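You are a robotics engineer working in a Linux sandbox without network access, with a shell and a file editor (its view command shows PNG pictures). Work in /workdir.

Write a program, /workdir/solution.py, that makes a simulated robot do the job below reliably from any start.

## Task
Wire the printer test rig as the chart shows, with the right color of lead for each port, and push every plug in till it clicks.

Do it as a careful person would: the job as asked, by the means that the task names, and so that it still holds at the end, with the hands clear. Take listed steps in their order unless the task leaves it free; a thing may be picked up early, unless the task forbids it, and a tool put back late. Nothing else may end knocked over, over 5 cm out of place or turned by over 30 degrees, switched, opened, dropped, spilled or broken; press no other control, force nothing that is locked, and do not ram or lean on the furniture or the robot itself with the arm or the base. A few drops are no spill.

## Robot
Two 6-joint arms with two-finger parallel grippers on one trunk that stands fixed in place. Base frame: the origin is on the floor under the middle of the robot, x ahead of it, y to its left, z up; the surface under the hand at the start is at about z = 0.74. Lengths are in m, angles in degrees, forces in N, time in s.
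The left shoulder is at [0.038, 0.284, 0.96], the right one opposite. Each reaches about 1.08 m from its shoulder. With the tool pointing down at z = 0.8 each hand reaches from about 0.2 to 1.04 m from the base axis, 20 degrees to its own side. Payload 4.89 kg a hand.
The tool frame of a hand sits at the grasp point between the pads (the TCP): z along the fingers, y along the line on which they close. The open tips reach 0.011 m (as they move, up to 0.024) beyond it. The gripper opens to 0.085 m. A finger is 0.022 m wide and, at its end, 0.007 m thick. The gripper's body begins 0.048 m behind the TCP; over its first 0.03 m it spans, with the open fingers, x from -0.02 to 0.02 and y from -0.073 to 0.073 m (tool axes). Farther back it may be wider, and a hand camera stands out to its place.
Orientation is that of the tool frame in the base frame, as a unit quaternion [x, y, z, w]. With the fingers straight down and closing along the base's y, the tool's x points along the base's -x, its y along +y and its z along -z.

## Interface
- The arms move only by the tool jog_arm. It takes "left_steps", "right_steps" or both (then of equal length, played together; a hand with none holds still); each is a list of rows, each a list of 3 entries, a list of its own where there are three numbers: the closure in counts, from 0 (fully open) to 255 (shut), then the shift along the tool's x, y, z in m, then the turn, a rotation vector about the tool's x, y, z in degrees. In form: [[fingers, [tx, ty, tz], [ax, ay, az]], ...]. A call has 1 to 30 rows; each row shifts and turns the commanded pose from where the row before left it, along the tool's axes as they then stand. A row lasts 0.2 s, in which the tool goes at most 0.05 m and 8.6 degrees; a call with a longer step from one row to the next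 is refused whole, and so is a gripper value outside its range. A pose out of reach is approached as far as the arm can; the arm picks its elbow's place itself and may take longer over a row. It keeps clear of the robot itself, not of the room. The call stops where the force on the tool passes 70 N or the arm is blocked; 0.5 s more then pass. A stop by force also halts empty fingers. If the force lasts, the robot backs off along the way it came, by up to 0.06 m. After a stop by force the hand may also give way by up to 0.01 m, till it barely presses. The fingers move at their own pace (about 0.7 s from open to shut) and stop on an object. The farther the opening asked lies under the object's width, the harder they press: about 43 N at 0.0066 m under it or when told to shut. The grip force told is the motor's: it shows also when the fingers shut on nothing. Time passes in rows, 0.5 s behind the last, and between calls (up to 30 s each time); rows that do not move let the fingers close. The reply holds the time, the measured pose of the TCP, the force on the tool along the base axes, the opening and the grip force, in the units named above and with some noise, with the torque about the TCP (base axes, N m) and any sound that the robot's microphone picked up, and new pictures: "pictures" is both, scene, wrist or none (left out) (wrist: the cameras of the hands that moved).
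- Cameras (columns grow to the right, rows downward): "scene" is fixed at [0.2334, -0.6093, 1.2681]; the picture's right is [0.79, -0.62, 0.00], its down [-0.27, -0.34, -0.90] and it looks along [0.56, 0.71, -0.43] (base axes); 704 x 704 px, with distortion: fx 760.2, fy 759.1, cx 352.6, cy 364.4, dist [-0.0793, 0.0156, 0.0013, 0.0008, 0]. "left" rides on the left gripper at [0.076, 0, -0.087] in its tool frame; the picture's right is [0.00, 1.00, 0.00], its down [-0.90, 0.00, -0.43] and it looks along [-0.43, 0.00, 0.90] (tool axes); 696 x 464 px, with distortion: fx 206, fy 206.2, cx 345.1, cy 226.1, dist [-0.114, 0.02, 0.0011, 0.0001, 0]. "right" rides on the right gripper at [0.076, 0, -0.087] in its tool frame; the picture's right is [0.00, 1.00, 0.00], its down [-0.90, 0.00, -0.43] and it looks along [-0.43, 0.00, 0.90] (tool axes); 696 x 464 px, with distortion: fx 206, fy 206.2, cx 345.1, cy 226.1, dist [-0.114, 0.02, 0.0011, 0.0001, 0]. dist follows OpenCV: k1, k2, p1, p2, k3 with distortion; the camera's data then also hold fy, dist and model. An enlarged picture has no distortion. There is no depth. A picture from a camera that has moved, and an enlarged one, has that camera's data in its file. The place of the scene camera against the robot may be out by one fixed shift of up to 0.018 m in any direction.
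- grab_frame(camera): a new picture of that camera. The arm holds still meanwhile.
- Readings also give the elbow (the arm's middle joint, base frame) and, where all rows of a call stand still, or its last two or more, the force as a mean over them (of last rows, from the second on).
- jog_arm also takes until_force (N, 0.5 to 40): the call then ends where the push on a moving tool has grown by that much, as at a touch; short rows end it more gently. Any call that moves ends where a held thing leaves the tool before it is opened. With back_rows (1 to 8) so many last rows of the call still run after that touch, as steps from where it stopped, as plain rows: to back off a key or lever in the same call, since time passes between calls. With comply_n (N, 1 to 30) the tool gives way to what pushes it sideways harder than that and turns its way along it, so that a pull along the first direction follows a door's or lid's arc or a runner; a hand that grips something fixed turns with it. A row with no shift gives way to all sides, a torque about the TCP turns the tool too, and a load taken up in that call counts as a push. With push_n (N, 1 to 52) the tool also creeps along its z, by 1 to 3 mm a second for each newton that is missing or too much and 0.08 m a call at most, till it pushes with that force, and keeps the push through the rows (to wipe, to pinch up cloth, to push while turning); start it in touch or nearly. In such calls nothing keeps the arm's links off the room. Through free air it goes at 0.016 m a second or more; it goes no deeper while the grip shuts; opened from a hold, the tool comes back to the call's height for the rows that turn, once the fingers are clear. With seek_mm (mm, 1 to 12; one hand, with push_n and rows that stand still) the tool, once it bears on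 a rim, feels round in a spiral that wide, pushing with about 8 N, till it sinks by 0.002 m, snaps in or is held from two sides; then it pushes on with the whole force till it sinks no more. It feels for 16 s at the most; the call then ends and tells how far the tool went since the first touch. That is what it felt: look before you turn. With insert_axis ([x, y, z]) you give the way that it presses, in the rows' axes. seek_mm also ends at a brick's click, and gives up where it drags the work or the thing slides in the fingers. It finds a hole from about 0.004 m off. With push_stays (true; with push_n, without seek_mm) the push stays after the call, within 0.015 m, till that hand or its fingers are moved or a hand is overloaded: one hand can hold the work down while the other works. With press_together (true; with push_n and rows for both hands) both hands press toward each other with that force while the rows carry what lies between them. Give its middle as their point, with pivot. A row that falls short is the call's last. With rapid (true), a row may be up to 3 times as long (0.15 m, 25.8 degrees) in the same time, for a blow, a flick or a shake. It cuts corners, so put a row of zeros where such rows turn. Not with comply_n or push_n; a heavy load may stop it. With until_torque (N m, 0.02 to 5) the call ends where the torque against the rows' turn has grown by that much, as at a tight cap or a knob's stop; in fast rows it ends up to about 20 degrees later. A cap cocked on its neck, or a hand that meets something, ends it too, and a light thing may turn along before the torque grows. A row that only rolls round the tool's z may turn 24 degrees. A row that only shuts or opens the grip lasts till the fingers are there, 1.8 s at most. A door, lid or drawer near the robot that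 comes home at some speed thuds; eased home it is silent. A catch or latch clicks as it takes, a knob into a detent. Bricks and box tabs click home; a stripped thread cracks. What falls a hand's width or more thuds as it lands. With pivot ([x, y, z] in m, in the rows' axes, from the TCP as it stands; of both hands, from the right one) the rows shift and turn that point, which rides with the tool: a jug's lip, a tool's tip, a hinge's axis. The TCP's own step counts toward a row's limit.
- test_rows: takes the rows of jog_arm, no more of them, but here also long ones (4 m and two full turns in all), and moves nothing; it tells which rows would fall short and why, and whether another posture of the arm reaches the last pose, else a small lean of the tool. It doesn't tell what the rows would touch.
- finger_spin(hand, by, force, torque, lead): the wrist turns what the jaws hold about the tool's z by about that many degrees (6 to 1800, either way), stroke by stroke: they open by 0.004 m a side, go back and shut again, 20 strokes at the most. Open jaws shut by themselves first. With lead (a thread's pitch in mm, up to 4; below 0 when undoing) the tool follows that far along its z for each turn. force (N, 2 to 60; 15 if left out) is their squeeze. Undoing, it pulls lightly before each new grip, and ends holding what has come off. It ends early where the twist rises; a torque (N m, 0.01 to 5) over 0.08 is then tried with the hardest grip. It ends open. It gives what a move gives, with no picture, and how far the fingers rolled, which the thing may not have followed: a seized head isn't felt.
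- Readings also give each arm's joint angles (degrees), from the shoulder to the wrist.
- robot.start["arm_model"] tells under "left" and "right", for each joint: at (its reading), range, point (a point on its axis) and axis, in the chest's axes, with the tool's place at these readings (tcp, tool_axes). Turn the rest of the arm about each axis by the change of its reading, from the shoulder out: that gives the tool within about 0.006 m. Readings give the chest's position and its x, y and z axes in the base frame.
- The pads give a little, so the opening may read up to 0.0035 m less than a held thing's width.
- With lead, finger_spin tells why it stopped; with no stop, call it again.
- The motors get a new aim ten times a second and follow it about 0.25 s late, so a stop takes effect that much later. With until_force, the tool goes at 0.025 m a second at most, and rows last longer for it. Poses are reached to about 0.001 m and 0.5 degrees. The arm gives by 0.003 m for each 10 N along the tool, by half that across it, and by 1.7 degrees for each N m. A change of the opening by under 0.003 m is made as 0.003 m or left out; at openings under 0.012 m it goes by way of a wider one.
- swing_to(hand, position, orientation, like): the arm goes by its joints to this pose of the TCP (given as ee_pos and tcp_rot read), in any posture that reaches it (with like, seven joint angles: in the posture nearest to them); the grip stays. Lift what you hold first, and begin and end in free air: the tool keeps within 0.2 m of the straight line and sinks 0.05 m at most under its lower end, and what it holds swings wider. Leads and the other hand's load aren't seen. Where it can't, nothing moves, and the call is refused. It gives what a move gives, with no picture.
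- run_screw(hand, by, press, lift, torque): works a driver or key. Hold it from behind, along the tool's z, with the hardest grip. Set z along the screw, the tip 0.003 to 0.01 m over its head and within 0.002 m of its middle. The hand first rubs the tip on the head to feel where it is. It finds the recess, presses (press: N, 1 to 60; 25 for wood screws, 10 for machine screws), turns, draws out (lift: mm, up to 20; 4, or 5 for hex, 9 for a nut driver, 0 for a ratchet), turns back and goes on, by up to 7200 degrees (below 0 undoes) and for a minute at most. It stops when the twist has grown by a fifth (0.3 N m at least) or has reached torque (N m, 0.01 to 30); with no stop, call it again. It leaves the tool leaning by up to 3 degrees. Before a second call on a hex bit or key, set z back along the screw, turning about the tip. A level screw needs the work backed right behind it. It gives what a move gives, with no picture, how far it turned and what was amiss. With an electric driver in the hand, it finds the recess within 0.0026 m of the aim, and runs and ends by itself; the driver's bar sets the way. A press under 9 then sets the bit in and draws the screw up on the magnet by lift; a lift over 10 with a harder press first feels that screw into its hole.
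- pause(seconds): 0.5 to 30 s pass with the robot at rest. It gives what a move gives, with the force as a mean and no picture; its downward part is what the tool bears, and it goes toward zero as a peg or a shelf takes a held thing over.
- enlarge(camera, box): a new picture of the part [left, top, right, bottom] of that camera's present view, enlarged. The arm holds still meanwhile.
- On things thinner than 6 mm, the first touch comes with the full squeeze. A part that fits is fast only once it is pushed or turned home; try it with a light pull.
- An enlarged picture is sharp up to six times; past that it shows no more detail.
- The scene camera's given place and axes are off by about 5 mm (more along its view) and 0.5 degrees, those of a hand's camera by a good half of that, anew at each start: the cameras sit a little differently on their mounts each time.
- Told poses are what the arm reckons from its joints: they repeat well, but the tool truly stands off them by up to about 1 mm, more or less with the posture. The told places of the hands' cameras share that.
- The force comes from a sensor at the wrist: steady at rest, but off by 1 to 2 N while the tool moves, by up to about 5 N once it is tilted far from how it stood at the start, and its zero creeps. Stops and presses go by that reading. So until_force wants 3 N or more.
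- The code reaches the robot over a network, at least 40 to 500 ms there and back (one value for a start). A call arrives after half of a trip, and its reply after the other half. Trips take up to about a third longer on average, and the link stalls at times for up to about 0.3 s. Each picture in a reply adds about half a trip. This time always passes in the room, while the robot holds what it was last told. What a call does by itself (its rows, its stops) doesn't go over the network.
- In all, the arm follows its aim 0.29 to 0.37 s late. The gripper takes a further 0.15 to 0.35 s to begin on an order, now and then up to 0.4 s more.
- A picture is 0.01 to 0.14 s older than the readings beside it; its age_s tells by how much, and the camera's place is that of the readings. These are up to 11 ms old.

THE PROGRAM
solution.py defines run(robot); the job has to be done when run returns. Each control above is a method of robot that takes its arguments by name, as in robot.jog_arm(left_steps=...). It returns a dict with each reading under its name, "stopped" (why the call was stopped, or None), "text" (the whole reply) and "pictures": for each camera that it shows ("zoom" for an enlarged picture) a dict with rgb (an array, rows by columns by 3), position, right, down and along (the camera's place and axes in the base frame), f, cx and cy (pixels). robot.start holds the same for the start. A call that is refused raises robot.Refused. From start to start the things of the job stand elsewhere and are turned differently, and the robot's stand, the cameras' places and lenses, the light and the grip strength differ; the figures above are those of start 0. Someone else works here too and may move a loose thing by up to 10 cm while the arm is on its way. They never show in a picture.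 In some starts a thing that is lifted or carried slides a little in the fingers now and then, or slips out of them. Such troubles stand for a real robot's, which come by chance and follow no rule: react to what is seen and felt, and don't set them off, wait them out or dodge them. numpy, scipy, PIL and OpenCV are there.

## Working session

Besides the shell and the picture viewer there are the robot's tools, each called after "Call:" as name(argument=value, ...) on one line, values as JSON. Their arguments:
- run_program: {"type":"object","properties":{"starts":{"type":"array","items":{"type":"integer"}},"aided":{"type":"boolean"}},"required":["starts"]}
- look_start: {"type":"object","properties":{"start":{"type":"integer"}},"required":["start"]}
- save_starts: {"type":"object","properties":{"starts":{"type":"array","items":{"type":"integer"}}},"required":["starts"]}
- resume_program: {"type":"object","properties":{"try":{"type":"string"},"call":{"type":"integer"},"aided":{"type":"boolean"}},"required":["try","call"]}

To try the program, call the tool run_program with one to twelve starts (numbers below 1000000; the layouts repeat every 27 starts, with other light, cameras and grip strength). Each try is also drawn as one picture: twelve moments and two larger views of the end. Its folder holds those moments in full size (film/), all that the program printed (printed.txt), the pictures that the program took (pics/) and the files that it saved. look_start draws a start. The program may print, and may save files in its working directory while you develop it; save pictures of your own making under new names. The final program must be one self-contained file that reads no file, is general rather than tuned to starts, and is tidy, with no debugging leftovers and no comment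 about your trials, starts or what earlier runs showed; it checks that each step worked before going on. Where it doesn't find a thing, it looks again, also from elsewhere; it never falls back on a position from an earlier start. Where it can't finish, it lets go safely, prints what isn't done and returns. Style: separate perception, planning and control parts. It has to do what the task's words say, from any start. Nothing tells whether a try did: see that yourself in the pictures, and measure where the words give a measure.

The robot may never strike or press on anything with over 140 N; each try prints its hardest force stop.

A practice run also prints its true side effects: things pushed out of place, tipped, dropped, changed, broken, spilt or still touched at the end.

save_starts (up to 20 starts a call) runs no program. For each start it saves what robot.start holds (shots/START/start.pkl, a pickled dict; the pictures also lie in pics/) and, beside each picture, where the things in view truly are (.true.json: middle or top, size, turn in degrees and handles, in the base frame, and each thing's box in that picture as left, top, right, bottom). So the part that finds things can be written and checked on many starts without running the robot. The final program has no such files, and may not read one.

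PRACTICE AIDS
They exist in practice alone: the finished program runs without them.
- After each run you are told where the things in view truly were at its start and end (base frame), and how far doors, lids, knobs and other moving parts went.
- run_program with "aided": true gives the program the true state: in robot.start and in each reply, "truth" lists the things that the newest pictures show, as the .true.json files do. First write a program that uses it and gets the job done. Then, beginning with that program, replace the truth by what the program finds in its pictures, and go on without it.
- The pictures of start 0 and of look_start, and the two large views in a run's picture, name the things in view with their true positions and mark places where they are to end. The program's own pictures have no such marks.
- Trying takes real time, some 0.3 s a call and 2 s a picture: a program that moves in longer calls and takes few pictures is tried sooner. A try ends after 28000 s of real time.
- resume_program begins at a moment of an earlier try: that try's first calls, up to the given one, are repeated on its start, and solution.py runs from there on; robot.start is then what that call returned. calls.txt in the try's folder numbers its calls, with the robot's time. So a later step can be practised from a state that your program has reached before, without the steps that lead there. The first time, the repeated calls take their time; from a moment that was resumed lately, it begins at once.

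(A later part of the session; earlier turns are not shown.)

Call:
run_program(starts=[1,3,5,6], aided=true)

```text
start 1: the program ran to its end; ended at 1898 s after 903 calls; force stops 0; side effects: none; picture: runs/017_start1/film.png
truly, at the start (base frame, m): motor lead middle [0.664, 0.022, 0.743]; motor plug middle [0.671, 0.245, 0.746], turned 0.0 degrees; motor plug middle [0.642, -0.201, 0.746], turned 172.0 degrees; motor lead middle [0.719, 0.006, 0.743]; motor plug middle [0.723, 0.229, 0.746], turned -1.0 degrees; motor plug middle [0.715, -0.218, 0.746], turned 179.0 degrees; motor lead middle [0.63, 0.138, 0.743]; motor plug middle [0.617, 0.361, 0.746], turned 3.0 degrees; motor plug middle [0.64, -0.085, 0.746], turned 180.0 degrees; motor lead middle [0.753, 0.036, 0.743]; motor plug middle [0.757, 0.259, 0.746], turned -1.0 degrees; motor plug middle [0.748, -0.188, 0.746], turned 179.0 degrees; motor lead middle [0.685, 0.16, 0.743]; motor plug middle [0.68, 0.383, 0.746], turned 1.0 degrees; motor plug middle [0.689, -0.063, 0.746], turned -179.0 degrees; servo middle [0.712, -0.31, 0.749], turned -84.0 degrees
truly, at the end (base frame, m): motor lead middle [0.871, 0.179, 0.915]; motor plug middle [0.827, 0.22, 0.817], turned 90.0 degrees; motor plug middle [0.844, 0.154, 0.799], turned 90.0 degrees; motor lead middle [0.875, 0.201, 0.91]; motor plug middle [0.827, 0.285, 0.817], turned 90.0 degrees; motor plug middle [0.844, 0.122, 0.799], turned 90.0 degrees; motor lead middle [0.861, -0.039, 0.903]; motor plug middle [0.844, 0.09, 0.8], turned 90.0 degrees; motor plug middle [0.827, -0.17, 0.817], turned 90.0 degrees; motor lead middle [0.744, -0.055, 0.746]; motor plug middle [0.746, 0.138, 0.748], turned 159.0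 degrees; motor plug middle [0.705, -0.257, 0.748], turned 54.0 degrees; motor lead middle [0.659, 0.051, 0.746]; motor plug middle [0.681, 0.241, 0.748], turned 55.0 degrees; motor plug middle [0.676, -0.149, 0.748], turned -16.0 degrees; knurled nut middle [0.74, 0.43, 0.747], turned -90.0 degrees
With the white lead, a plug slipped from the left hand.
With the white lead, a plug slipped from the right hand.
With the white lead, there is no room to take the white plug.
With the white lead, there is no room to take the white plug.
With the red lead, forced failure.
With the green lead, a plug slipped from the right hand.
With the green lead, a plug slipped from the left hand.
With the green lead, the green plug could not be grasped.
With the green lead, the green plug could not be grasped.
With the green lead, the green plug could not be grasped.
With the white lead, there is no room to take the white plug.
With the white lead, there is no room to take the white plug.
With the white lead, a plug keeps lying on its side.
With the white lead, a plug keeps lying on its side.
['white', 'green']

start 3: the program ran to its end; ended at 1696 s after 877 calls; force stops 0; side effects: none; picture: runs/017_start3/film.png
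truly, at the start (base frame, m): motor lead middle [0.703, -0.084, 0.743]; motor plug middle [0.709, 0.139, 0.746], turned -2.0 degrees; motor plug middle [0.695, -0.308, 0.746], turned 178.0 degrees; motor lead middle [0.778, -0.07, 0.743]; motor plug middle [0.792, 0.153, 0.746], turned -5.0 degrees; motor plug middle [0.767, -0.294, 0.746], turned 177.0 degrees; motor lead middle [0.7, -0.007, 0.744]; motor plug middle [0.695, 0.216, 0.746], turned 0.0 degrees; motor plug middle [0.746, -0.222, 0.746], turned -154.0 degrees; motor lead middle [0.819, 0.039, 0.743]; motor plug middle [0.836, 0.262, 0.746], turned -4.0 degrees; motor plug middle [0.802, -0.184, 0.746], turned 176.0 degrees; motor lead middle [0.765, 0.039, 0.743]; motor plug middle [0.783, 0.261, 0.746], turned -12.0 degrees; motor plug middle [0.755, -0.184, 0.746], turned 176.0 degrees; servo middle [0.762, -0.41, 0.749], turned -84.0 degrees
truly, at the end (base frame, m): motor lead middle [0.937, 0.083, 0.908]; motor plug middle [0.878, 0.12, 0.818], turned 90.0 degrees; motor plug middle [0.895, 0.054, 0.801], turned 90.0 degrees; motor lead middle [0.757, -0.049, 0.745]; motor plug middle [0.634, 0.041, 0.7], turned 34.0 degrees; motor plug middle [0.821, -0.213, 0.751], turned 154.0 degrees; motor lead middle [0.893, -0.138, 0.908]; motor plug middle [0.894, -0.01, 0.8], turned 89.0 degrees; motor plug middle [0.877, -0.27, 0.818], turned 90.0 degrees; motor lead middle [0.787, -0.049, 0.746]; motor plug middle [0.776, 0.145, 0.749], turned 72.0 degrees; motor plug middle [0.771, -0.26, 0.75], turned 145.0 degrees; motor lead middle [0.719, 0.019, 0.745]; motor plug middle [0.716, 0.213, 0.748], turned 45.0 degrees; motor plug middle [0.75, -0.176, 0.751], turned 119.0 degrees; knurled nut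 middle [0.79, 0.33, 0.747], turned -90.0 degrees
With the red lead, a plug slipped from the left hand.
With the red lead, a plug slipped from the right hand.
With the red lead, the red plug is not where it was.
With the red lead, the red plug is not where it was.
With the blue lead, forced failure.
With the white lead, a move was cut short (stopped in row 6 (left hand): the held thing left the tool; the commanded pose is now the measured one).
With the white lead, a plug slipped from the right hand.
With the white lead, the white plug is not where it was.
With the white lead, the white plug could not be grasped.
With the white lead, the white plug could not be grasped.
With the green lead, a plug slipped from the left hand.
With the green lead, the green plug could not be grasped.
With the green lead, the green plug could not be grasped.
With the green lead, the green plug could not be grasped.
['white', 'green', 'red']

start 5: the program ran to its end; ended at 2002 s after 966 calls; force stops 0; side effects: none; picture: runs/017_start5/film.png
truly, at the start (base frame, m): motor lead middle [0.702, -0.106, 0.743]; motor plug middle [0.669, 0.111, 0.746], turned -7.0 degrees; motor plug middle [0.751, -0.322, 0.746], turned -173.0 degrees; motor lead middle [0.718, -0.079, 0.743]; motor plug middle [0.729, 0.144, 0.746], turned -2.0 degrees; motor plug middle [0.701, -0.301, 0.746], turned 180.0 degrees; motor lead middle [0.652, 0.064, 0.743]; motor plug middle [0.656, 0.287, 0.746], turned -1.0 degrees; motor plug middle [0.647, -0.16, 0.746], turned 179.0 degrees; motor lead middle [0.756, -0.027, 0.743]; motor plug middle [0.758, 0.196, 0.746], turned -1.0 degrees; motor plug middle [0.753, -0.251, 0.746], turned 180.0 degrees; motor lead middle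 [0.702, 0.043, 0.744]; motor plug middle [0.715, 0.266, 0.746], turned -5.0 degrees; motor plug middle [0.679, -0.179, 0.746], turned 175.0 degrees; servo middle [0.712, -0.41, 0.749], turned -84.0 degrees
truly, at the end (base frame, m): motor lead middle [0.812, 0.062, 0.81]; motor plug middle [0.827, 0.12, 0.818], turned 89.0 degrees; motor plug middle [0.844, 0.054, 0.8], turned 89.0 degrees; motor lead middle [0.772, -0.01, 0.772]; motor plug middle [0.745, 0.174, 0.746], turned -174.0 degrees; motor plug middle [0.722, -0.18, 0.749], turned 30.0 degrees; motor lead middle [0.613, 0.093, 0.695]; motor plug middle [0.559, 0.104, 0.516], turned -100.0 degrees; motor plug middle [0.769, 0.082, 0.752], turned 130.0 degrees; motor lead middle [0.756, -0.027, 0.743]; motor plug middle [0.758, 0.196, 0.746], turned 0.0 degrees; motor plug middle [0.753, -0.25, 0.746], turned -177.0 degrees; motor lead middle [0.78, -0.047, 0.785]; motor plug middle [0.761, 0.033, 0.754], turned 12.0 degrees; motor plug middle [0.71, -0.21, 0.753], turned -166.0 degrees; knurled nut middle [0.74, 0.33, 0.747], turned -90.0 degrees
With the yellow lead, a plug slipped from the left hand.
With the yellow lead, a plug slipped from the right hand.
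With the yellow lead, the yellow plug is not where it was.
With the yellow lead, a plug did not stay in its socket.
With the white lead, a move was cut short (stopped in row 5 (left hand): the held thing left the tool; the commanded pose is now the measured one).
With the blue lead, forced failure.
With the red lead, a plug slipped from the right hand.
With the red lead, the red plug could not be grasped.
With the red lead, the red plug could not be grasped.
With the red lead, the red plug could not be grasped.
With the green lead, there is no room to take the green plug.
With the white lead, the white plug is not where it was.
With the white lead, the white plug is not where it was.
With the white lead, the white plug is not where it was.
With the white lead, the white plug is not where it was.
['white', 'green', 'yellow', 'red']

start 6: the program ran to its end; ended at 1788 s after 819 calls; force stops 0; side effects: rig red lead b is still touched; rig red lead is still touched; picture: runs/017_start6/film.png
truly, at the start (base frame, m): motor lead middle [0.685, -0.015, 0.743]; motor plug middle [0.679, 0.209, 0.746], turned 1.0 degrees; motor plug middle [0.691, -0.238, 0.746], turned -179.0 degrees; motor lead middle [0.73, 0.004, 0.743]; motor plug middle [0.721, 0.227, 0.746], turned 5.0 degrees; motor plug middle [0.731, -0.22, 0.746], turned 180.0 degrees; motor lead middle [0.628, 0.072, 0.743]; motor plug middle [0.616, 0.295, 0.746], turned 3.0 degrees; motor plug middle [0.64, -0.152, 0.746], turned -177.0 degrees; motor lead middle [0.748, 0.06, 0.743]; motor plug middle [0.739, 0.283, 0.746], turned 8.0 degrees; motor plug middle [0.756, -0.163, 0.746], turned -178.0 degrees; motor lead middle [0.695, 0.135, 0.743]; motor plug middle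 [0.686, 0.359, 0.746], turned 2.0 degrees; motor plug middle [0.703, -0.088, 0.746], turned -178.0 degrees; servo middle [0.712, -0.36, 0.749], turned -84.0 degrees
truly, at the end (base frame, m): motor lead middle [0.908, 0.136, 0.877]; motor plug middle [0.827, 0.17, 0.818], turned 90.0 degrees; motor plug middle [0.844, 0.104, 0.8], turned 90.0 degrees; motor lead middle [0.789, 0.045, 0.845]; motor plug middle [0.771, 0.196, 0.757], turned 45.0 degrees; motor plug middle [0.705, -0.028, 0.907], turned 49.0 degrees; motor lead middle [0.654, 0.047, 0.746]; motor plug middle [0.639, 0.253, 0.748], turned -99.0 degrees; motor plug middle [0.66, -0.141, 0.748], turned -81.0 degrees; motor lead middle [0.857, -0.072, 0.918]; motor plug middle [0.844, 0.008, 0.8], turned 90.0 degrees; motor plug middle [0.827, -0.155, 0.818], turned 90.0 degrees; motor lead middle [0.861, -0.054, 0.919]; motor plug middle [0.844, -0.024, 0.8], turned 90.0 degrees; motor plug middle [0.827, -0.09, 0.817], turned 90.0 degrees; knurled nut middle [0.74, 0.38, 0.747], turned -90.0 degrees
With the yellow lead, a plug slipped from the left hand.
With the yellow lead, a move was cut short (stopped in row 9 (left hand): the held thing left the tool; the commanded pose is now the measured one).
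With the yellow lead, a plug slipped from the right hand.
With the yellow lead, the yellow plug is not where it was.
With the blue lead, forced failure.
With the red lead, a move was cut short (stopped in row 6 (right hand): the held thing left the tool; the commanded pose is now the measured one).
With the red lead, a plug slipped from the right hand.
With the red lead, a plug slipped from the left hand.
With the red lead, a plug keeps lying on its side.
With the red lead, a plug did not stay in its socket.
With the red lead, a plug did not stay in its socket.
With the red lead, a plug slipped from the left hand.
With the red lead, a plug did not stay in its socket.
['yellow', 'red']
```

```bash
cd /workdir; ls; wc -l src/*.py; cat build.py
```

```text
ba.py
build.py
cal0.npy
dv.py
ev.py
grab.py
hov.py
ins.py
lib0.py
lib1.py
log.jsonl
meas.py
mkres.py
mont.py
pics
rb.py
runs
seq.py
shots
sol.py
solution.py
src
src_v1
start0
t1.py
t2.py
t3.py
t4.py
t5.py
t6.py
t7.py
tri.py
v
   90 src/a_geom.py
  103 src/b_view.py
   74 src/c_rig.py
  168 src/d_chart.py
  146 src/e_table.py
  228 src/h_plan.py
  141 src/m_arms.py
   90 src/n_scout.py
  237 src/o_hands.py
  133 src/p_job.py
   66 src/z_dev.py
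   14 src/z_force.py
   16 src/z_hang.py
   16 src/z_probe.py
   24 src/z_survey.py
 1546 total
import glob,sys
s=''.join(open(f).read() for f in sorted(glob.glob('/workdir/src/[a-y]_*.py'))).rstrip()+'\n'
open('/workdir/sol.py','w').write(s)
if len(sys.argv)>1:
    extra=''.join(open('/workdir/src/'+f).read() for f in sys.argv[1:] if f!='clean')
    open('/workdir/solution.py','w').write(s+extra)
```

```bash
cd /workdir; cat src/a_geom.py src/b_view.py src/m_arms.py
```

```text
"""Wires the printer test rig as its chart shows.

The hand cameras find the rig, read the chart and find the leads. Each lead is
taken by both plugs, one in each hand, and the plugs are pushed home in turn.
Lengths are in m, forces in N, angles in degrees; poses are 4 x 4 matrices.
"""
from dataclasses import dataclass

import cv2
import numpy as np
from scipy.optimize import least_squares, linear_sum_assignment
from scipy.spatial.transform import Rotation

# ----------------------------------------------------------------------------
# Geometry and the shapes of the parts
# ----------------------------------------------------------------------------

HANDS = ("left", "right")
SIDE = {"left": 1, "right": -1}
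OTHER = {"left": "right", "right": "left"}
X, Y, Z = np.eye(3)
TOOL_DOWN = np.diag([-1.0, 1.0, -1.0])
TABLE_HEIGHT = 0.74

# The rig's frame lies on the table under the middle port, x towards its back.
SOCKETS = np.array([[0.0, y, 0.048] for y in (0.064, 0.032, 0.0, -0.032, -0.064)]
                   + [[-0.017, y, 0.066] for y in (0.195, 0.130, -0.130, -0.195, -0.260)])
PORTS, DEVICES = range(5), range(5, 10)
SOCKET_SIZE, SOCKET_HOLE = (0.013, 0.020), (0.0066, 0.0136)
RIG_BLOCKS = ([(-0.059, 0.045, -0.294, 0.229, 0.012), (-0.038, 0.032, -0.084, 0.084, 0.036)]
              + [(-0.030, 0.030, y - 0.022, y + 0.022, 0.054) for y in SOCKETS[5:, 1]]
              + [(x - 0.007, x + 0.007, y - 0.010, y + 0.010, z) for x, y, z in SOCKETS])

# A plug's frame lies in the middle of its body's front, x towards the tip, z out of a flat side.
PLUG_LENGTH, PLUG_WIDTH, PLUG_THICKNESS = 0.024, 0.016, 0.012
TONGUE_LENGTH, TONGUE_WIDTH, TONGUE_THICKNESS = 0.009, 0.0125, 0.006
CORD_WIDTH, CORD_LENGTH = 0.0045, 0.41


def frame(axes=np.eye(3), origin=(0.0, 0.0, 0.0)):
    pose = np.eye(4)
    pose[:3, :3], pose[:3, 3] = axes, origin
    return pose


def turn(axis, degrees):
    return Rotation.from_rotvec(np.asarray(axis) * degrees, degrees=True).as_matrix()


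def turn_vector(axes):
    return Rotation.from_matrix(axes).as_rotvec(degrees=True)


def nudge(values):
    """The pose for a shift and a rotation vector (radians), given as six numbers."""
    return frame(Rotation.from_rotvec(values[3:6]).as_matrix(), values[:3])


def shifted(pose, shift):
    return frame(pose[:3, :3], pose[:3, 3] + shift)


def place(pose, points):
    return np.asarray(points, float) @ pose[:3, :3].T + pose[:3, 3]


def inverse(pose):
    return np.linalg.inv(pose)


def distance(a, b):
    return float(np.linalg.norm(a[:3, 3] - b[:3, 3]))


def heading(pose):
    return float(np.degrees(np.arctan2(pose[1, 0], pose[0, 0])))


def wrapped(degrees):
    return (degrees + 180) % 360 - 180


def corners(xs, ys, zs):
    return np.array([[x, y, z] for x in xs for y in ys for z in zs], float)


def tool_axes(yaw=0.0, tilt=0.0):
    """Fingers down, then tilted forward, then turned about the vertical."""
    return turn(Z, yaw) @ turn(Y, -tilt) @ TOOL_DOWN


# ----------------------------------------------------------------------------
# Perception: pictures
# ----------------------------------------------------------------------------

HUES = {"red": 355, "yellow": 52, "green": 135, "blue": 222}
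COLOURS = (*HUES, "white")


def camera_pose(picture):
    return frame(np.stack([picture[k] for k in ("right", "down", "along")], 1), picture["position"])


class Grid:
    """A raster on a plane: rows run along the plane's x, columns along its y."""

    def __init__(self, plane, xs, ys, step):
        self.plane, self.step = plane, step
        self.low = np.array([xs[0], ys[0]])
        self.shape = (int(round((xs[1] - xs[0]) / step)) + 1, int(round((ys[1] - ys[0]) / step)) + 1)

    def points(self, cells):
        flat = np.asarray(cells, float) * self.step + self.low
        return place(self.plane, np.concatenate([flat, np.zeros_like(flat[..., :1])], -1))

    def cells(self, points):
        return (place(inverse(self.plane), points)[..., :2] - self.low) / self.step

    def outline(self):
        return self.points(corners((0, self.shape[0] - 1), (0, self.shape[1] - 1), (0,))[:, :2])

    def fill(self, image, points, value):
        hull = cv2.convexHull(np.round(self.cells(points)[:, ::-1]).astype(np.int32))
        cv2.fillConvexPoly(image, hull, value)


class View:
    """An undistorted picture; mount is the camera's true pose against its told one."""

    def __init__(self, picture, mount):
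        self.rgb = np.ascontiguousarray(picture["rgb"])
        self.lens = np.array([[picture["f"], 0, picture["cx"]], [0, picture["f"], picture["cy"]], [0, 0, 1.0]])
        self.told, self.mount = camera_pose(picture), mount

    @property
    def pose(self):
        return self.told @ self.mount

    def project(self, points, mount=None):
        pose = self.pose if mount is None else self.told @ mount
        rays = place(inverse(pose), points) @ self.lens.T
        return rays[..., :2] / np.maximum(rays[..., 2:], 1e-6)

    def rays(self, pixels):
        pixels = np.asarray(pixels, float)
        rays = np.concatenate([pixels, np.ones_like(pixels[..., :1])], -1) @ np.linalg.inv(self.lens).T
        return rays @ self.pose[:3, :3].T

    def shows(self, points, margin=2):
        pixels = self.project(points)
        return bool(np.all(pixels > margin) and np.all(pixels < np.array(self.rgb.shape[1::-1]) - margin))

    def rectify(self, grid):
        """The picture as it lies on the grid's plane, and where it covers the grid."""
        local = inverse(self.pose) @ grid.plane
        warp = self.lens @ np.stack([local[:3, 1] * grid.step, local[:3, 0] * grid.step,
                                     place(local, [*grid.low, 0.0])], 1)
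        flags = cv2.INTER_LINEAR | cv2.WARP_INVERSE_MAP
        image = cv2.warpPerspective(self.rgb, warp, grid.shape[::-1], flags=flags, borderMode=cv2.BORDER_REPLICATE)
        seen = cv2.warpPerspective(np.full(self.rgb.shape[:2], 255, np.uint8), warp, grid.shape[::-1], flags=flags)
        return image, seen == 255


def grey(rgb):
    return cv2.cvtColor(rgb, cv2.COLOR_RGB2GRAY).astype(np.float32)


def disc(size):
    size = int(round(size)) | 1
    return cv2.getStructuringElement(cv2.MORPH_ELLIPSE, (size, size))


def ramp(values, low, high):
    return np.clip((values - low) / (high - low), 0, 1)


def tints(balanced):
    """How well each pixel of a white-balanced image fits each hue, from 0 to 1."""
    hue, saturation, value = cv2.split(cv2.cvtColor(balanced.astype(np.float32), cv2.COLOR_RGB2HSV))
    vivid = ramp(saturation, 0.2, 0.4) * ramp(value, 0.1, 0.2)
    return {name: vivid * ramp(np.abs(wrapped(hue - middle)), 30, 18) for name, middle in HUES.items()}


def peak(scores):
    """The highest score and its (row, column), to a fraction of a cell."""
    spot = np.array(np.unravel_index(np.argmax(scores), scores.shape))
    fine = spot.astype(float)
    for axis, step in enumerate(np.eye(2, dtype=int)):
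        if 0 < spot[axis] < scores.shape[axis] - 1:
            a, b, c = (float(scores[tuple(spot + k * step)]) for k in (-1, 0, 1))
            fine[axis] += 0.5 * (a - c) / min(a - 2 * b + c, -1e-9)
    return float(scores[tuple(spot)]), fine


# ----------------------------------------------------------------------------
# Control: arms and cameras
# ----------------------------------------------------------------------------

ROW_TIME, MOST_ROWS = 0.2, 30
ARM_STIFFNESS, SCATTER = 1900, 0.0004
OPEN, AJAR, NARROW, SHUT = 0, 185, 219, 255
CLICKS = ("snap", "click")
MOST_SETBACKS = 12


class Trouble(Exception):
    """A step did not work out as planned."""


class Arms:
    """Moves the hands through poses; aim is where each hand is taken to be commanded."""

    def __init__(self, robot):
        self.robot, self.reading = robot, robot.start
        self.aim = {hand: self.pose(hand) for hand in HANDS}
        self.closure = dict.fromkeys(HANDS, OPEN)
        self.sounds = ""

    def pose(self, hand):
        return frame(Rotation.from_quat(self.reading[hand + "_tcp_rot"]).as_matrix(), self.reading[hand + "_ee_pos"])

    def height(self, hand):
        return self.reading[hand + "_ee_pos"][2]

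    def upthrust(self, hand):
        return self.reading[hand + "_wrist_force"][2]

    def opening(self, hand):
        return self.reading[hand + "_opening"]

    def heard(self, *words):
        """True if one of these sounds has come since this was last asked."""
        found = any(word in self.sounds for word in words)
        for word in words:
            self.sounds = self.sounds.replace(word, "")
        return found

    def call(self, control, **arguments):
        try:
            reply = getattr(self.robot, control)(**arguments)
        except self.robot.Refused as refusal:
            raise Trouble(f"the robot refused a call ({refusal})") from refusal
        self.sounds += f" {reply.get('heard') or ''}"
        return reply

    def rest(self, seconds=0.5):
        self.reading = self.call("pause", seconds=seconds)

    def rows(self, legs, speed):
        """Rows that take the hands through legs, each a {hand: pose}, and the poses they end in."""
        at = {hand: self.aim[hand] for leg in legs for hand in leg}
        rows = {hand: [] for hand in at}
        for leg in legs:
            ways = {hand: inverse(at[hand]) @ leg.get(hand, at[hand]) for hand in at}
            count = max(max(np.linalg.norm(way[:3, 3]) / (speed * ROW_TIME),
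                            np.linalg.norm(turn_vector(way[:3, :3])) / np.clip(60 * speed, 2, 8), 1)
                        for way in ways.values())
            count = int(np.ceil(count))
            for hand, way in ways.items():
                spin = turn_vector(way[:3, :3]) / count
                rows[hand] += [[self.closure[hand], (turn(spin, -done) @ way[:3, 3] / count).tolist(), spin.tolist()]
                               for done in range(count)]
            at.update(leg)
        return rows, at

    def play(self, legs, speed, **options):
        """Plays the legs; False if the robot stopped on the way."""
        rows, ends = self.rows(legs, speed)
        for first in range(0, len(next(iter(rows.values()))), MOST_ROWS):
            steps = {hand + "_steps": some[first:first + MOST_ROWS] for hand, some in rows.items()}
            self.reading = self.call("jog_arm", **steps, **options)
            if self.reading["stopped"]:
                self.aim = {hand: self.pose(hand) for hand in HANDS}
                return False
        self.aim.update(ends)
        return True

    def move(self, *legs, speed=0.2):
        """A move through free air, which has to arrive; the aims are then corrected by the readings."""
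        goals = {hand: pose for leg in legs for hand, pose in leg.items()}
        for way in (legs, [goals]):
            if not self.play(way, speed):
                raise Trouble(f"a move was cut short ({self.reading['stopped']})")
            misses = {hand: (goal - self.pose(hand))[:3, 3] for hand, goal in goals.items()}
            for hand, miss in misses.items():
                self.aim[hand] = shifted(self.pose(hand), np.clip(miss / 2, -SCATTER, SCATTER))
            if max(map(np.linalg.norm, misses.values())) < 0.012:
                return
        raise Trouble("a hand did not get where it was sent")

    def travel(self, hand, goal, speed=0.2):
        """Moves a hand to a pose without winding its wrist the wrong way round."""
        start, legs = self.aim[hand], [{hand: goal}]
        if abs(tool_yaw(goal) - tool_yaw(start)) > 150:
            legs.insert(0, {hand: frame(tool_axes(), (start[:3, 3] + goal[:3, 3]) / 2)})
        self.move(*legs, speed=speed)

    def feel(self, hand, *poses, force=5, speed=0.025):
        """Moves through poses until the push has grown by a force; True if it has."""
        return not self.play([{hand: pose} for pose in poses], speed, until_force=force)

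    def grip(self, hand, closure):
        self.closure[hand] = closure
        self.play([{hand: self.aim[hand]}], 0.1)


class Eyes:
    """Takes enlarged pictures with the hand cameras."""

    def __init__(self, arms):
        self.arms = arms
        self.whole = {hand: arms.robot.start["pictures"][hand] for hand in HANDS}
        self.seat = {hand: inverse(arms.pose(hand)) @ camera_pose(self.whole[hand]) for hand in HANDS}
        self.mount = {hand: np.eye(4) for hand in HANDS}

    def pose_to_see(self, hand, point, axes, away):
        """The tool pose from which the camera sees a point well clear of the fingers."""
        seat = self.seat[hand]
        sight = seat[:3, :3] @ turn(X, 15) @ Z
        return frame(axes, point - axes @ (seat[:3, 3] + away * sight))

    def look(self, hand, points):
        """A view that takes in these points as far as the camera covers them."""
        whole = self.whole[hand]
        local = place(inverse(self.arms.pose(hand) @ self.seat[hand]), points)
        local[:, 2] = np.maximum(local[:, 2], 0.45 * np.linalg.norm(local, axis=1))
        lens = np.array([[whole["f"], 0, whole["cx"]], [0, whole["f"], whole["cy"]], [0, 0, 1.0]])
        pixels = cv2.projectPoints(local, np.zeros(3), np.zeros(3), lens, np.array(whole.get("dist", [0.0] * 5)))[0]
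        size = np.array(whole["rgb"].shape[1::-1])
        half = np.clip(np.ptp(pixels[:, 0], axis=0) / 2, size / 12, (size - 1) / 2)
        middle = np.clip((pixels[:, 0].min(0) + pixels[:, 0].max(0)) / 2, half, size - 1 - half)
        box = [int(value) for value in (*(middle - half), *(middle + half))]
        return View(self.arms.call("enlarge", camera=hand, box=box)["pictures"]["zoom"], self.mount[hand])
```

```bash
cd /workdir; cat src/h_plan.py src/n_scout.py
```

```text
# ----------------------------------------------------------------------------
# Planning
# ----------------------------------------------------------------------------

FINGER_REACH, PAD_WIDTH, PAD_THICKNESS = 0.024, 0.022, 0.0075
AJAR_OPENING = 0.023
LONGEST_SPAN = CORD_LENGTH - 0.03
SEARCH_STEPS = (0, 0.002, -0.002, 0.004, -0.004, 0.001, -0.001, 0.0055)


def slanted_grasp():
    """The tool in the plug's frame: leaning 45 degrees back over the cord, the tongue left free."""
    axes = turn(Z, 180) @ tool_axes(tilt=-45)
    lowest_corner = np.array([-PLUG_LENGTH / 2 - 0.0015, 0, 0.001 - PLUG_THICKNESS / 2])
    return frame(axes, lowest_corner - axes @ [-PAD_WIDTH / 2, 0, FINGER_REACH])


GRASP = slanted_grasp()


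def tail_of(plug):
    return place(plug, -X * (PLUG_LENGTH + 0.006))


def seat_of(rig, socket):
    """The pose of a plug that is home in a socket."""
    return rig @ frame(np.stack([-Z, -Y, -X], 1), SOCKETS[socket])


def tool_yaw(tool):
    return float(np.degrees(np.arctan2(-tool[0, 1], tool[1, 1])))


def yaw_over(plug):
    """The yaw of a tool that closes across a plug, within the wrist's comfortable range."""
    yaw = wrapped(heading(plug) - 180)
    return yaw if abs(yaw) < 125 else wrapped(yaw - 180)


def lifted(plug):
    """The upright tool pose that holds a plug over where it lay, with some slack in its cord."""
    tool = plug @ GRASP
    return frame(tool_axes(tool_yaw(tool)), tool[:3, 3] + 0.08 * Z - 0.04 * plug[:3, 0])


def halfway_pose(rig, hand, middle):
    """A tool pose between table and rig, for a lead that is carried with its middle at this y."""
    return rig @ frame(tool_axes(-45 * SIDE[hand]), (-0.175, middle + 0.15 * SIDE[hand], 0.22))


def waiting_pose(rig, y, back=0.12, height=0.18):
    """A tool pose in front of the rig in which a held plug points down."""
    return rig @ frame(tool_axes(0, 45), (-back, y, height))


def ready_poses(rig, y, hand="left"):
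    """One hand in front of a socket at this y, the other beside it within the cord's length."""
    return {hand: waiting_pose(rig, y), OTHER[hand]: waiting_pose(rig, y - 0.25 * SIDE[hand])}


def gripper_points(inner, opening):
    """Points on the gripper as its fingers close from an opening to an inner width."""
    pad = opening / 2 + PAD_THICKNESS
    half = [corners(np.linspace(-1, 1, 9) * PAD_WIDTH / 2, np.linspace(inner / 2, pad, 5), FINGER_REACH - np.arange(4) * 0.004),
            corners(np.linspace(-0.009, 0.009, 4), (pad, pad + 0.0045, pad + 0.009), (0.012, 0.004, -0.013)),
            corners((-0.04, 0.04, 0.095), (0.0, 0.04), (-0.08, -0.12))]
    half += [corners((-0.016, 0, 0.016), [y], [z])
             for y, z in ((0.045, -0.027), (0.052, -0.035), (0.06, -0.046), (0.07, -0.058), (0.07, -0.08))]
    half = np.concatenate(half)
    return np.concatenate([half, half * [1, -1, 1]])


class Reach:
    """Tells from the arm's model whether a pose leaves the elbow well bent."""

    def __init__(self, start, hand):
        model = start["arm_model"][hand]
        points, axes = np.array(model["point"]), np.array(model["axis"])
        across = axes[1] * np.sign(axes[1, 1])
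        self.shoulder = np.array(start["chest position"]) + points[0]
        self.offset = (points[6] - points[0]) @ across
        self.upper, self.fore = (np.linalg.norm(np.cross(points[a] - points[b], across)) for a, b in ((3, 1), (4, 3)))
        self.knuckle = abs((points[6] - points[5]) @ axes[5])
        self.hand = abs((model["tcp"] - points[5]) @ axes[6])

    def allows(self, tool):
        wrist = tool[:3, 3] - self.hand * tool[:3, 2] - self.shoulder
        out = np.hypot(*wrist[:2])
        if out < 0.3 or abs(tool_yaw(tool)) > 135:
            return False
        across = turn(Z, np.degrees(np.arctan2(wrist[1], wrist[0]) - np.arcsin(self.offset / out))) @ Y
        forward = np.cross(tool[:3, 2], across)
        span = np.linalg.norm(wrist - self.offset * across - self.knuckle * forward / np.linalg.norm(forward))
        return span ** 2 < self.upper ** 2 + self.fore ** 2 + 2 * self.upper * self.fore * np.cos(np.radians(28))


class PickPlanner:
    """Decides whether a plug can be grasped where it lies, and else how to shift it to where it can."""

    def __init__(self, table, colour, plug, reach):
        self.table, self.colour, self.plug, self.reach = table, colour, plug, reach
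        self.level = table.rig[2, 3]
        self.heights = table.heights(colour, [plug])

    def clear(self, points, heights, margin=0.003):
        under = self.table.sample(heights, points[None])[0]
        if np.any((under > 0) & (points[:, 2] - self.level < under + 0.0005)):
            return False
        x, y, z = place(inverse(self.table.rig), points).T
        plugged = [(sx - 0.006, sx + 0.006, sy - 0.008, sy + 0.008, sz + 0.04) for sx, sy, sz in SOCKETS]
        return not any(np.any((x > x0 - margin) & (x < x1 + margin) & (y > y0 - margin) & (y < y1 + margin)
                              & (z < top + 0.001)) for x0, x1, y0, y1, top in RIG_BLOCKS + plugged)

    def can_grasp(self, plug=None, heights=None, margin=0.003):
        tool = (self.plug if plug is None else plug) @ GRASP
        return (self.reach.allows(tool) and self.reach.allows(shifted(tool, 0.04 * Z))
                and self.clear(place(tool, gripper_points(PLUG_WIDTH + 0.004, AJAR_OPENING)),
                               self.heights if heights is None else heights, margin))

    def pinch(self):
        """A free grip from above on the plug or else on its cord: (tool pose, width held), or None."""
        options = [(self.plug @ frame(origin=X * (slide - PLUG_LENGTH / 2)), lean, tip_height, PLUG_WIDTH)
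                   for lean, tip_height in ((0, 0.002), (0, 0.0058), (13, 0.001), (-13, 0.001))
                   for slide in (0, -0.006, 0.006, -0.012, 0.012)]
        options += [(spot, 0, 0.0008, CORD_WIDTH) for spot in self.table.cord_from(self.colour, self.plug, 0.07)[3:]]
        for spot, lean, tip_height, width in options:
            points = gripper_points(width + 0.004, width + AJAR_OPENING - PLUG_WIDTH)
            tool = frame(turn(spot[:3, 0], lean) @ tool_axes(yaw_over(spot)), spot[:3, 3])
            tool = tool @ frame(origin=-Z * (FINGER_REACH - PLUG_THICKNESS / 2))
            tool = shifted(tool, Z * (self.level + tip_height - place(tool, points)[:, 2].min()))
            if self.reach.allows(tool) and self.clear(place(tool, points), self.heights, 0.001):
                return tool, width
        return None

    def free_place(self, pinch, anchor, nearest_x, least_shift):
        """Where to take the pinch so that the plug can be grasped: a tool pose, or None."""
        longest = max(np.linalg.norm(tail_of(self.plug) - anchor), LONGEST_SPAN)
        options = []
        for shift in corners(np.arange(-0.09, 0.091, 0.006), np.arange(-0.06, 0.061, 0.015), [0]):
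            origin = self.plug[:3, 3] + shift
            outward = np.degrees(np.arctan2(*(origin - anchor)[1::-1]))
            if np.linalg.norm(shift) >= least_shift and origin[0] > nearest_x:
                options += [(np.linalg.norm(shift) + 0.001 * abs(wrapped(yaw - outward)), yaw, origin)
                            for yaw in (outward, 90, -90, 135, -135, 180)
                            if abs(tool_yaw(pinch) + wrapped(yaw - heading(self.plug))) < 135]
        plugs = [frame(turn(Z, yaw), origin) for _, yaw, origin in sorted(options, key=lambda option: option[0])[:600]]
        footprint = corners(np.linspace(-PLUG_LENGTH - 0.01, TONGUE_LENGTH, 12), (-0.007, 0, 0.007), [0])
        for spare in (0.006, 0.002):
            roomy = cv2.dilate(self.heights, disc(2 * spare / self.table.grid.step))
            roomy[~self.table.seen] = 0.003
            for plug in plugs:
                tool = plug @ inverse(self.plug) @ pinch
                if (np.linalg.norm(tail_of(plug) - anchor) <= longest
                        and self.table.sample(roomy, place(plug, footprint)[None]).max() == 0
                        and self.can_grasp(plug, roomy, 0.003 + spare) and self.reach.allows(tool)):
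                    return tool
        return None


def by_hand(plugs):
    """The left plug of a lead for the left hand, the right one for the right."""
    return dict(zip(HANDS, sorted(plugs, key=lambda plug: -plug[1, 3])))


def laid_out(plugs):
    """True if a lead shows both plugs, well apart and not curled back on itself."""
    return (len(plugs) == 2 and abs(plugs[0][1, 3] - plugs[1][1, 3]) > 0.25
            and all(SIDE[hand] * plug[1, 0] > -0.3 for hand, plug in by_hand(plugs).items()))


def next_lead(table, colours, reach, setbacks):
    """The lead that is easiest to take now: on top, with free plugs, and near the robot."""
    def effort(colour):
        plugs = by_hand(table.plugs[colour])
        blocked = sum(not PickPlanner(table, colour, plug, reach[hand]).can_grasp() for hand, plug in plugs.items())
        return (3 * (not table.uncovered(colour)) + blocked + 2 * (not laid_out(table.plugs[colour]))
                + 1.5 * setbacks[colour] + np.mean([plug[0, 3] for plug in plugs.values()]))

    return min(colours, key=effort)


def ways_to_begin(table, colour, reach):
    """Pairs of a hand and a plug by which to take up a lead, the best first."""
    def effort(way):
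        hand, plug = way
        return ((not PickPlanner(table, colour, plug, reach[hand]).can_grasp())
                - 4 * SIDE[hand] * (plug[1, 3] - table.rig[1, 3] + 0.1 * plug[1, 0]))

    if laid_out(table.plugs[colour]):
        return list(by_hand(table.plugs[colour]).items())
    return sorted(((hand, plug) for hand in HANDS for plug in table.plugs[colour]), key=effort)


def free_lane(table, colour, nearest_x):
    """Poses for a lead's plugs, by hand, that lay it out straight where least is in the way."""
    heights, half = table.heights(colour, table.plugs[colour]), CORD_LENGTH / 2 + PLUG_LENGTH
    along = corners((-0.008, 0, 0.008), np.linspace(-half, half, 60), [0])
    ends = corners(np.linspace(-0.024, 0.024, 13), np.outer((-1, 1), half + np.linspace(-0.05, 0.04, 19)).ravel(), [0])

    def clutter(middle):
        x, y, _ = place(inverse(table.rig), middle[:3, 3])
        return (table.sample(heights, place(middle, along)[None]).mean()
                + 3 * table.sample(heights, place(middle, ends)[None]).mean()
                + 0.05 * max(nearest_x + 0.03 - middle[0, 3], x + 0.12, 0) + 0.003 * np.hypot(x + 0.15, y + 0.03))

    xs = np.arange(-0.09, min(nearest_x - table.rig[0, 3], -0.1), -0.005)
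    middle = min((table.rig @ frame(origin=spot) for spot in corners(xs, np.arange(-0.1, 0.061, 0.01), [0])),
                 key=clutter)
    return {hand: middle @ frame(turn(Z, 90 * side), (0, side * half, PLUG_THICKNESS / 2))
            for hand, side in SIDE.items()}


def pay_out_poses(plug, reach, crosswise):
    """Tool poses that hang a lead over its lane's far end, then pay it out towards this plug's place.

    Held crosswise, the lead comes to lie rolled by a quarter turn.
    """
    outward = plug[:3, 0]
    yaw, forward = (0, 0.035) if crosswise else (tool_yaw(plug @ GRASP), 0)

    def over(inward, height, tilt=45):
        return frame(tool_axes(yaw, 45 if crosswise else tilt), plug[:3, 3] + height * Z - inward * outward - forward * X)

    inward = next((way for way in np.arange(0.44, 0.1, -0.02) if reach.allows(over(way, 0.43))), 0.1)
    return [over(inward, 0.43), over(inward, 0.385), over(0.7 * inward, 0.33, 35), over(0.3 * inward, 0.21, 15),
            over(0.06, 0.11) if crosswise else lifted(plug)]


# ----------------------------------------------------------------------------
# Control: looking round
# ----------------------------------------------------------------------------

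class Scout:
    """Carries the cameras to where they see the rig, the chart and the leads."""

    def __init__(self, arms):
        self.arms, self.eyes = arms, Eyes(arms)
        self.rig, self.rig_by_hand = None, {}

    def go_and_rest(self, goals):
        self.arms.move(goals)
        self.arms.rest()

    def locate_rig(self):
        for x, y in ((0.76, 0.2), (0.66, 0.3), (0.84, 0.15)):
            self.go_and_rest({hand: frame(tool_axes(), (x, y * SIDE[hand], 1.02)) for hand in HANDS})
            views = {hand: self.eyes.look(hand, corners((x - 0.14, x + 0.22), y * SIDE[hand] + np.array([-0.25, 0.25]),
                                                        [TABLE_HEIGHT])) for hand in HANDS}
            rig = find_rig(views.values())
            if rig is not None:
                return rig, views
        raise Trouble("the rig was not found")

    def view_sockets(self, rig, yaw, tilt):
        """A view by each hand of its half of the rig."""
        middle = {"left": 0.115, "right": -0.165}
        self.go_and_rest({hand: self.eyes.pose_to_see(hand, place(rig, (-0.01, y, 0.055)),
                                                      rig[:3, :3] @ tool_axes(yaw, tilt), 0.21)
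                          for hand, y in middle.items()})
        return {hand: self.eyes.look(hand, place(rig, corners((-0.06, 0.015), (y - 0.135, y + 0.135), (0.012, 0.066))))
                for hand, y in middle.items()}

    def measure_rig(self):
        """Measures rig and camera mounts from several sides, and returns the rig's printed labels."""
        rig, first = self.locate_rig()
        views = [first]
        for stances in (((35, 15), (0, 35), (-35, 15), (0, 10)), ((20, 25), (-20, 25), (0, 15))):
            views += [self.view_sockets(rig, yaw, tilt) for yaw, tilt in stances]
            fits = {hand: calibrate([pair[hand] for pair in views], rig) for hand in HANDS}
            if all(fits.values()):
                break
        else:
            raise Trouble("the sockets could not be measured")
        for hand, (mount, pose) in fits.items():
            self.eyes.mount[hand], self.rig_by_hand[hand] = mount, pose
        self.rig = frame(fits["left"][1][:3, :3], np.mean([pose[:3, 3] for _, pose in fits.values()], 0))
        hands = ["left" if y >= 0 else "right" for y in SOCKETS[:, 1]]
        return [read_label(views[-1][hand], self.rig_by_hand[hand], socket) for socket, hand in enumerate(hands)]

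    def look_up_chart(self, labels):
        for back, aside in ((0.1, 0.0), (0.1, 0.12), (0.1, -0.12), (0.2, 0.0)):
            self.go_and_rest({hand: self.rig @ frame(tool_axes(0, 60), (-back, aside + 0.14 * SIDE[hand], 0.30))
                              for hand in HANDS})
            span = [[x, aside + y, z] for x, z in ((0.05, 0.0), (0.2, 0.27)) for y in (-0.3, 0.3)]
            for hand in HANDS:
                wide = self.eyes.look(hand, place(self.rig, span))
                boxes = name_boxes(wide)
                chart = boxes and (read_chart(self.eyes.look(hand, chart_extent(wide, boxes)), labels)
                                   or read_chart(wide, labels))
                if chart:
                    return chart
        raise Trouble("the chart could not be read")

    def survey(self, back=0.11, aside=0.0):
        """A map of the table in front of the rig."""
        middle = aside - 0.02
        self.go_and_rest({hand: self.rig @ frame(tool_axes(), (-back, middle + 0.2 * SIDE[hand], 0.28))
                          for hand in HANDS})
        xs = (-back - 0.2, -back + 0.08)
        views = [self.eyes.look(hand, place(self.rig, corners(xs, middle + SIDE[hand] * np.array(ys), [0])))
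                 for hand in HANDS for ys in ((-0.03, 0.27), (0.24, 0.52))]
        return TableMap(views, Grid(shifted(self.rig, 0.006 * Z), xs, (middle - 0.52, middle + 0.52), 0.001), self.rig)

    def look_closely(self, hand, colour, expected):
        """Looks at a plug from straight above: a map of its surroundings, and its pose."""
        yaw = yaw_over(expected)
        camera = np.array([*place(expected, -X * 0.015)[:2], self.rig[2, 3] + 0.228])
        camera[0] = min(camera[0], self.rig[0, 3] - 0.12)
        self.arms.closure[hand] = AJAR
        self.arms.travel(hand, frame(tool_axes(yaw), camera - tool_axes(yaw) @ self.eyes.seat[hand][:3, 3]))
        self.arms.rest()
        grid = Grid(frame(turn(Z, yaw), camera - 0.22 * Z), (-0.1, 0.11), (-0.13, 0.13), 0.0006)
        table = TableMap([self.eyes.look(hand, grid.outline())], grid, self.rig)
        if not table.plugs[colour]:
            raise Trouble(f"the {colour} plug is not where it was")
        return table, min(table.plugs[colour], key=lambda plug: distance(plug, expected))
```

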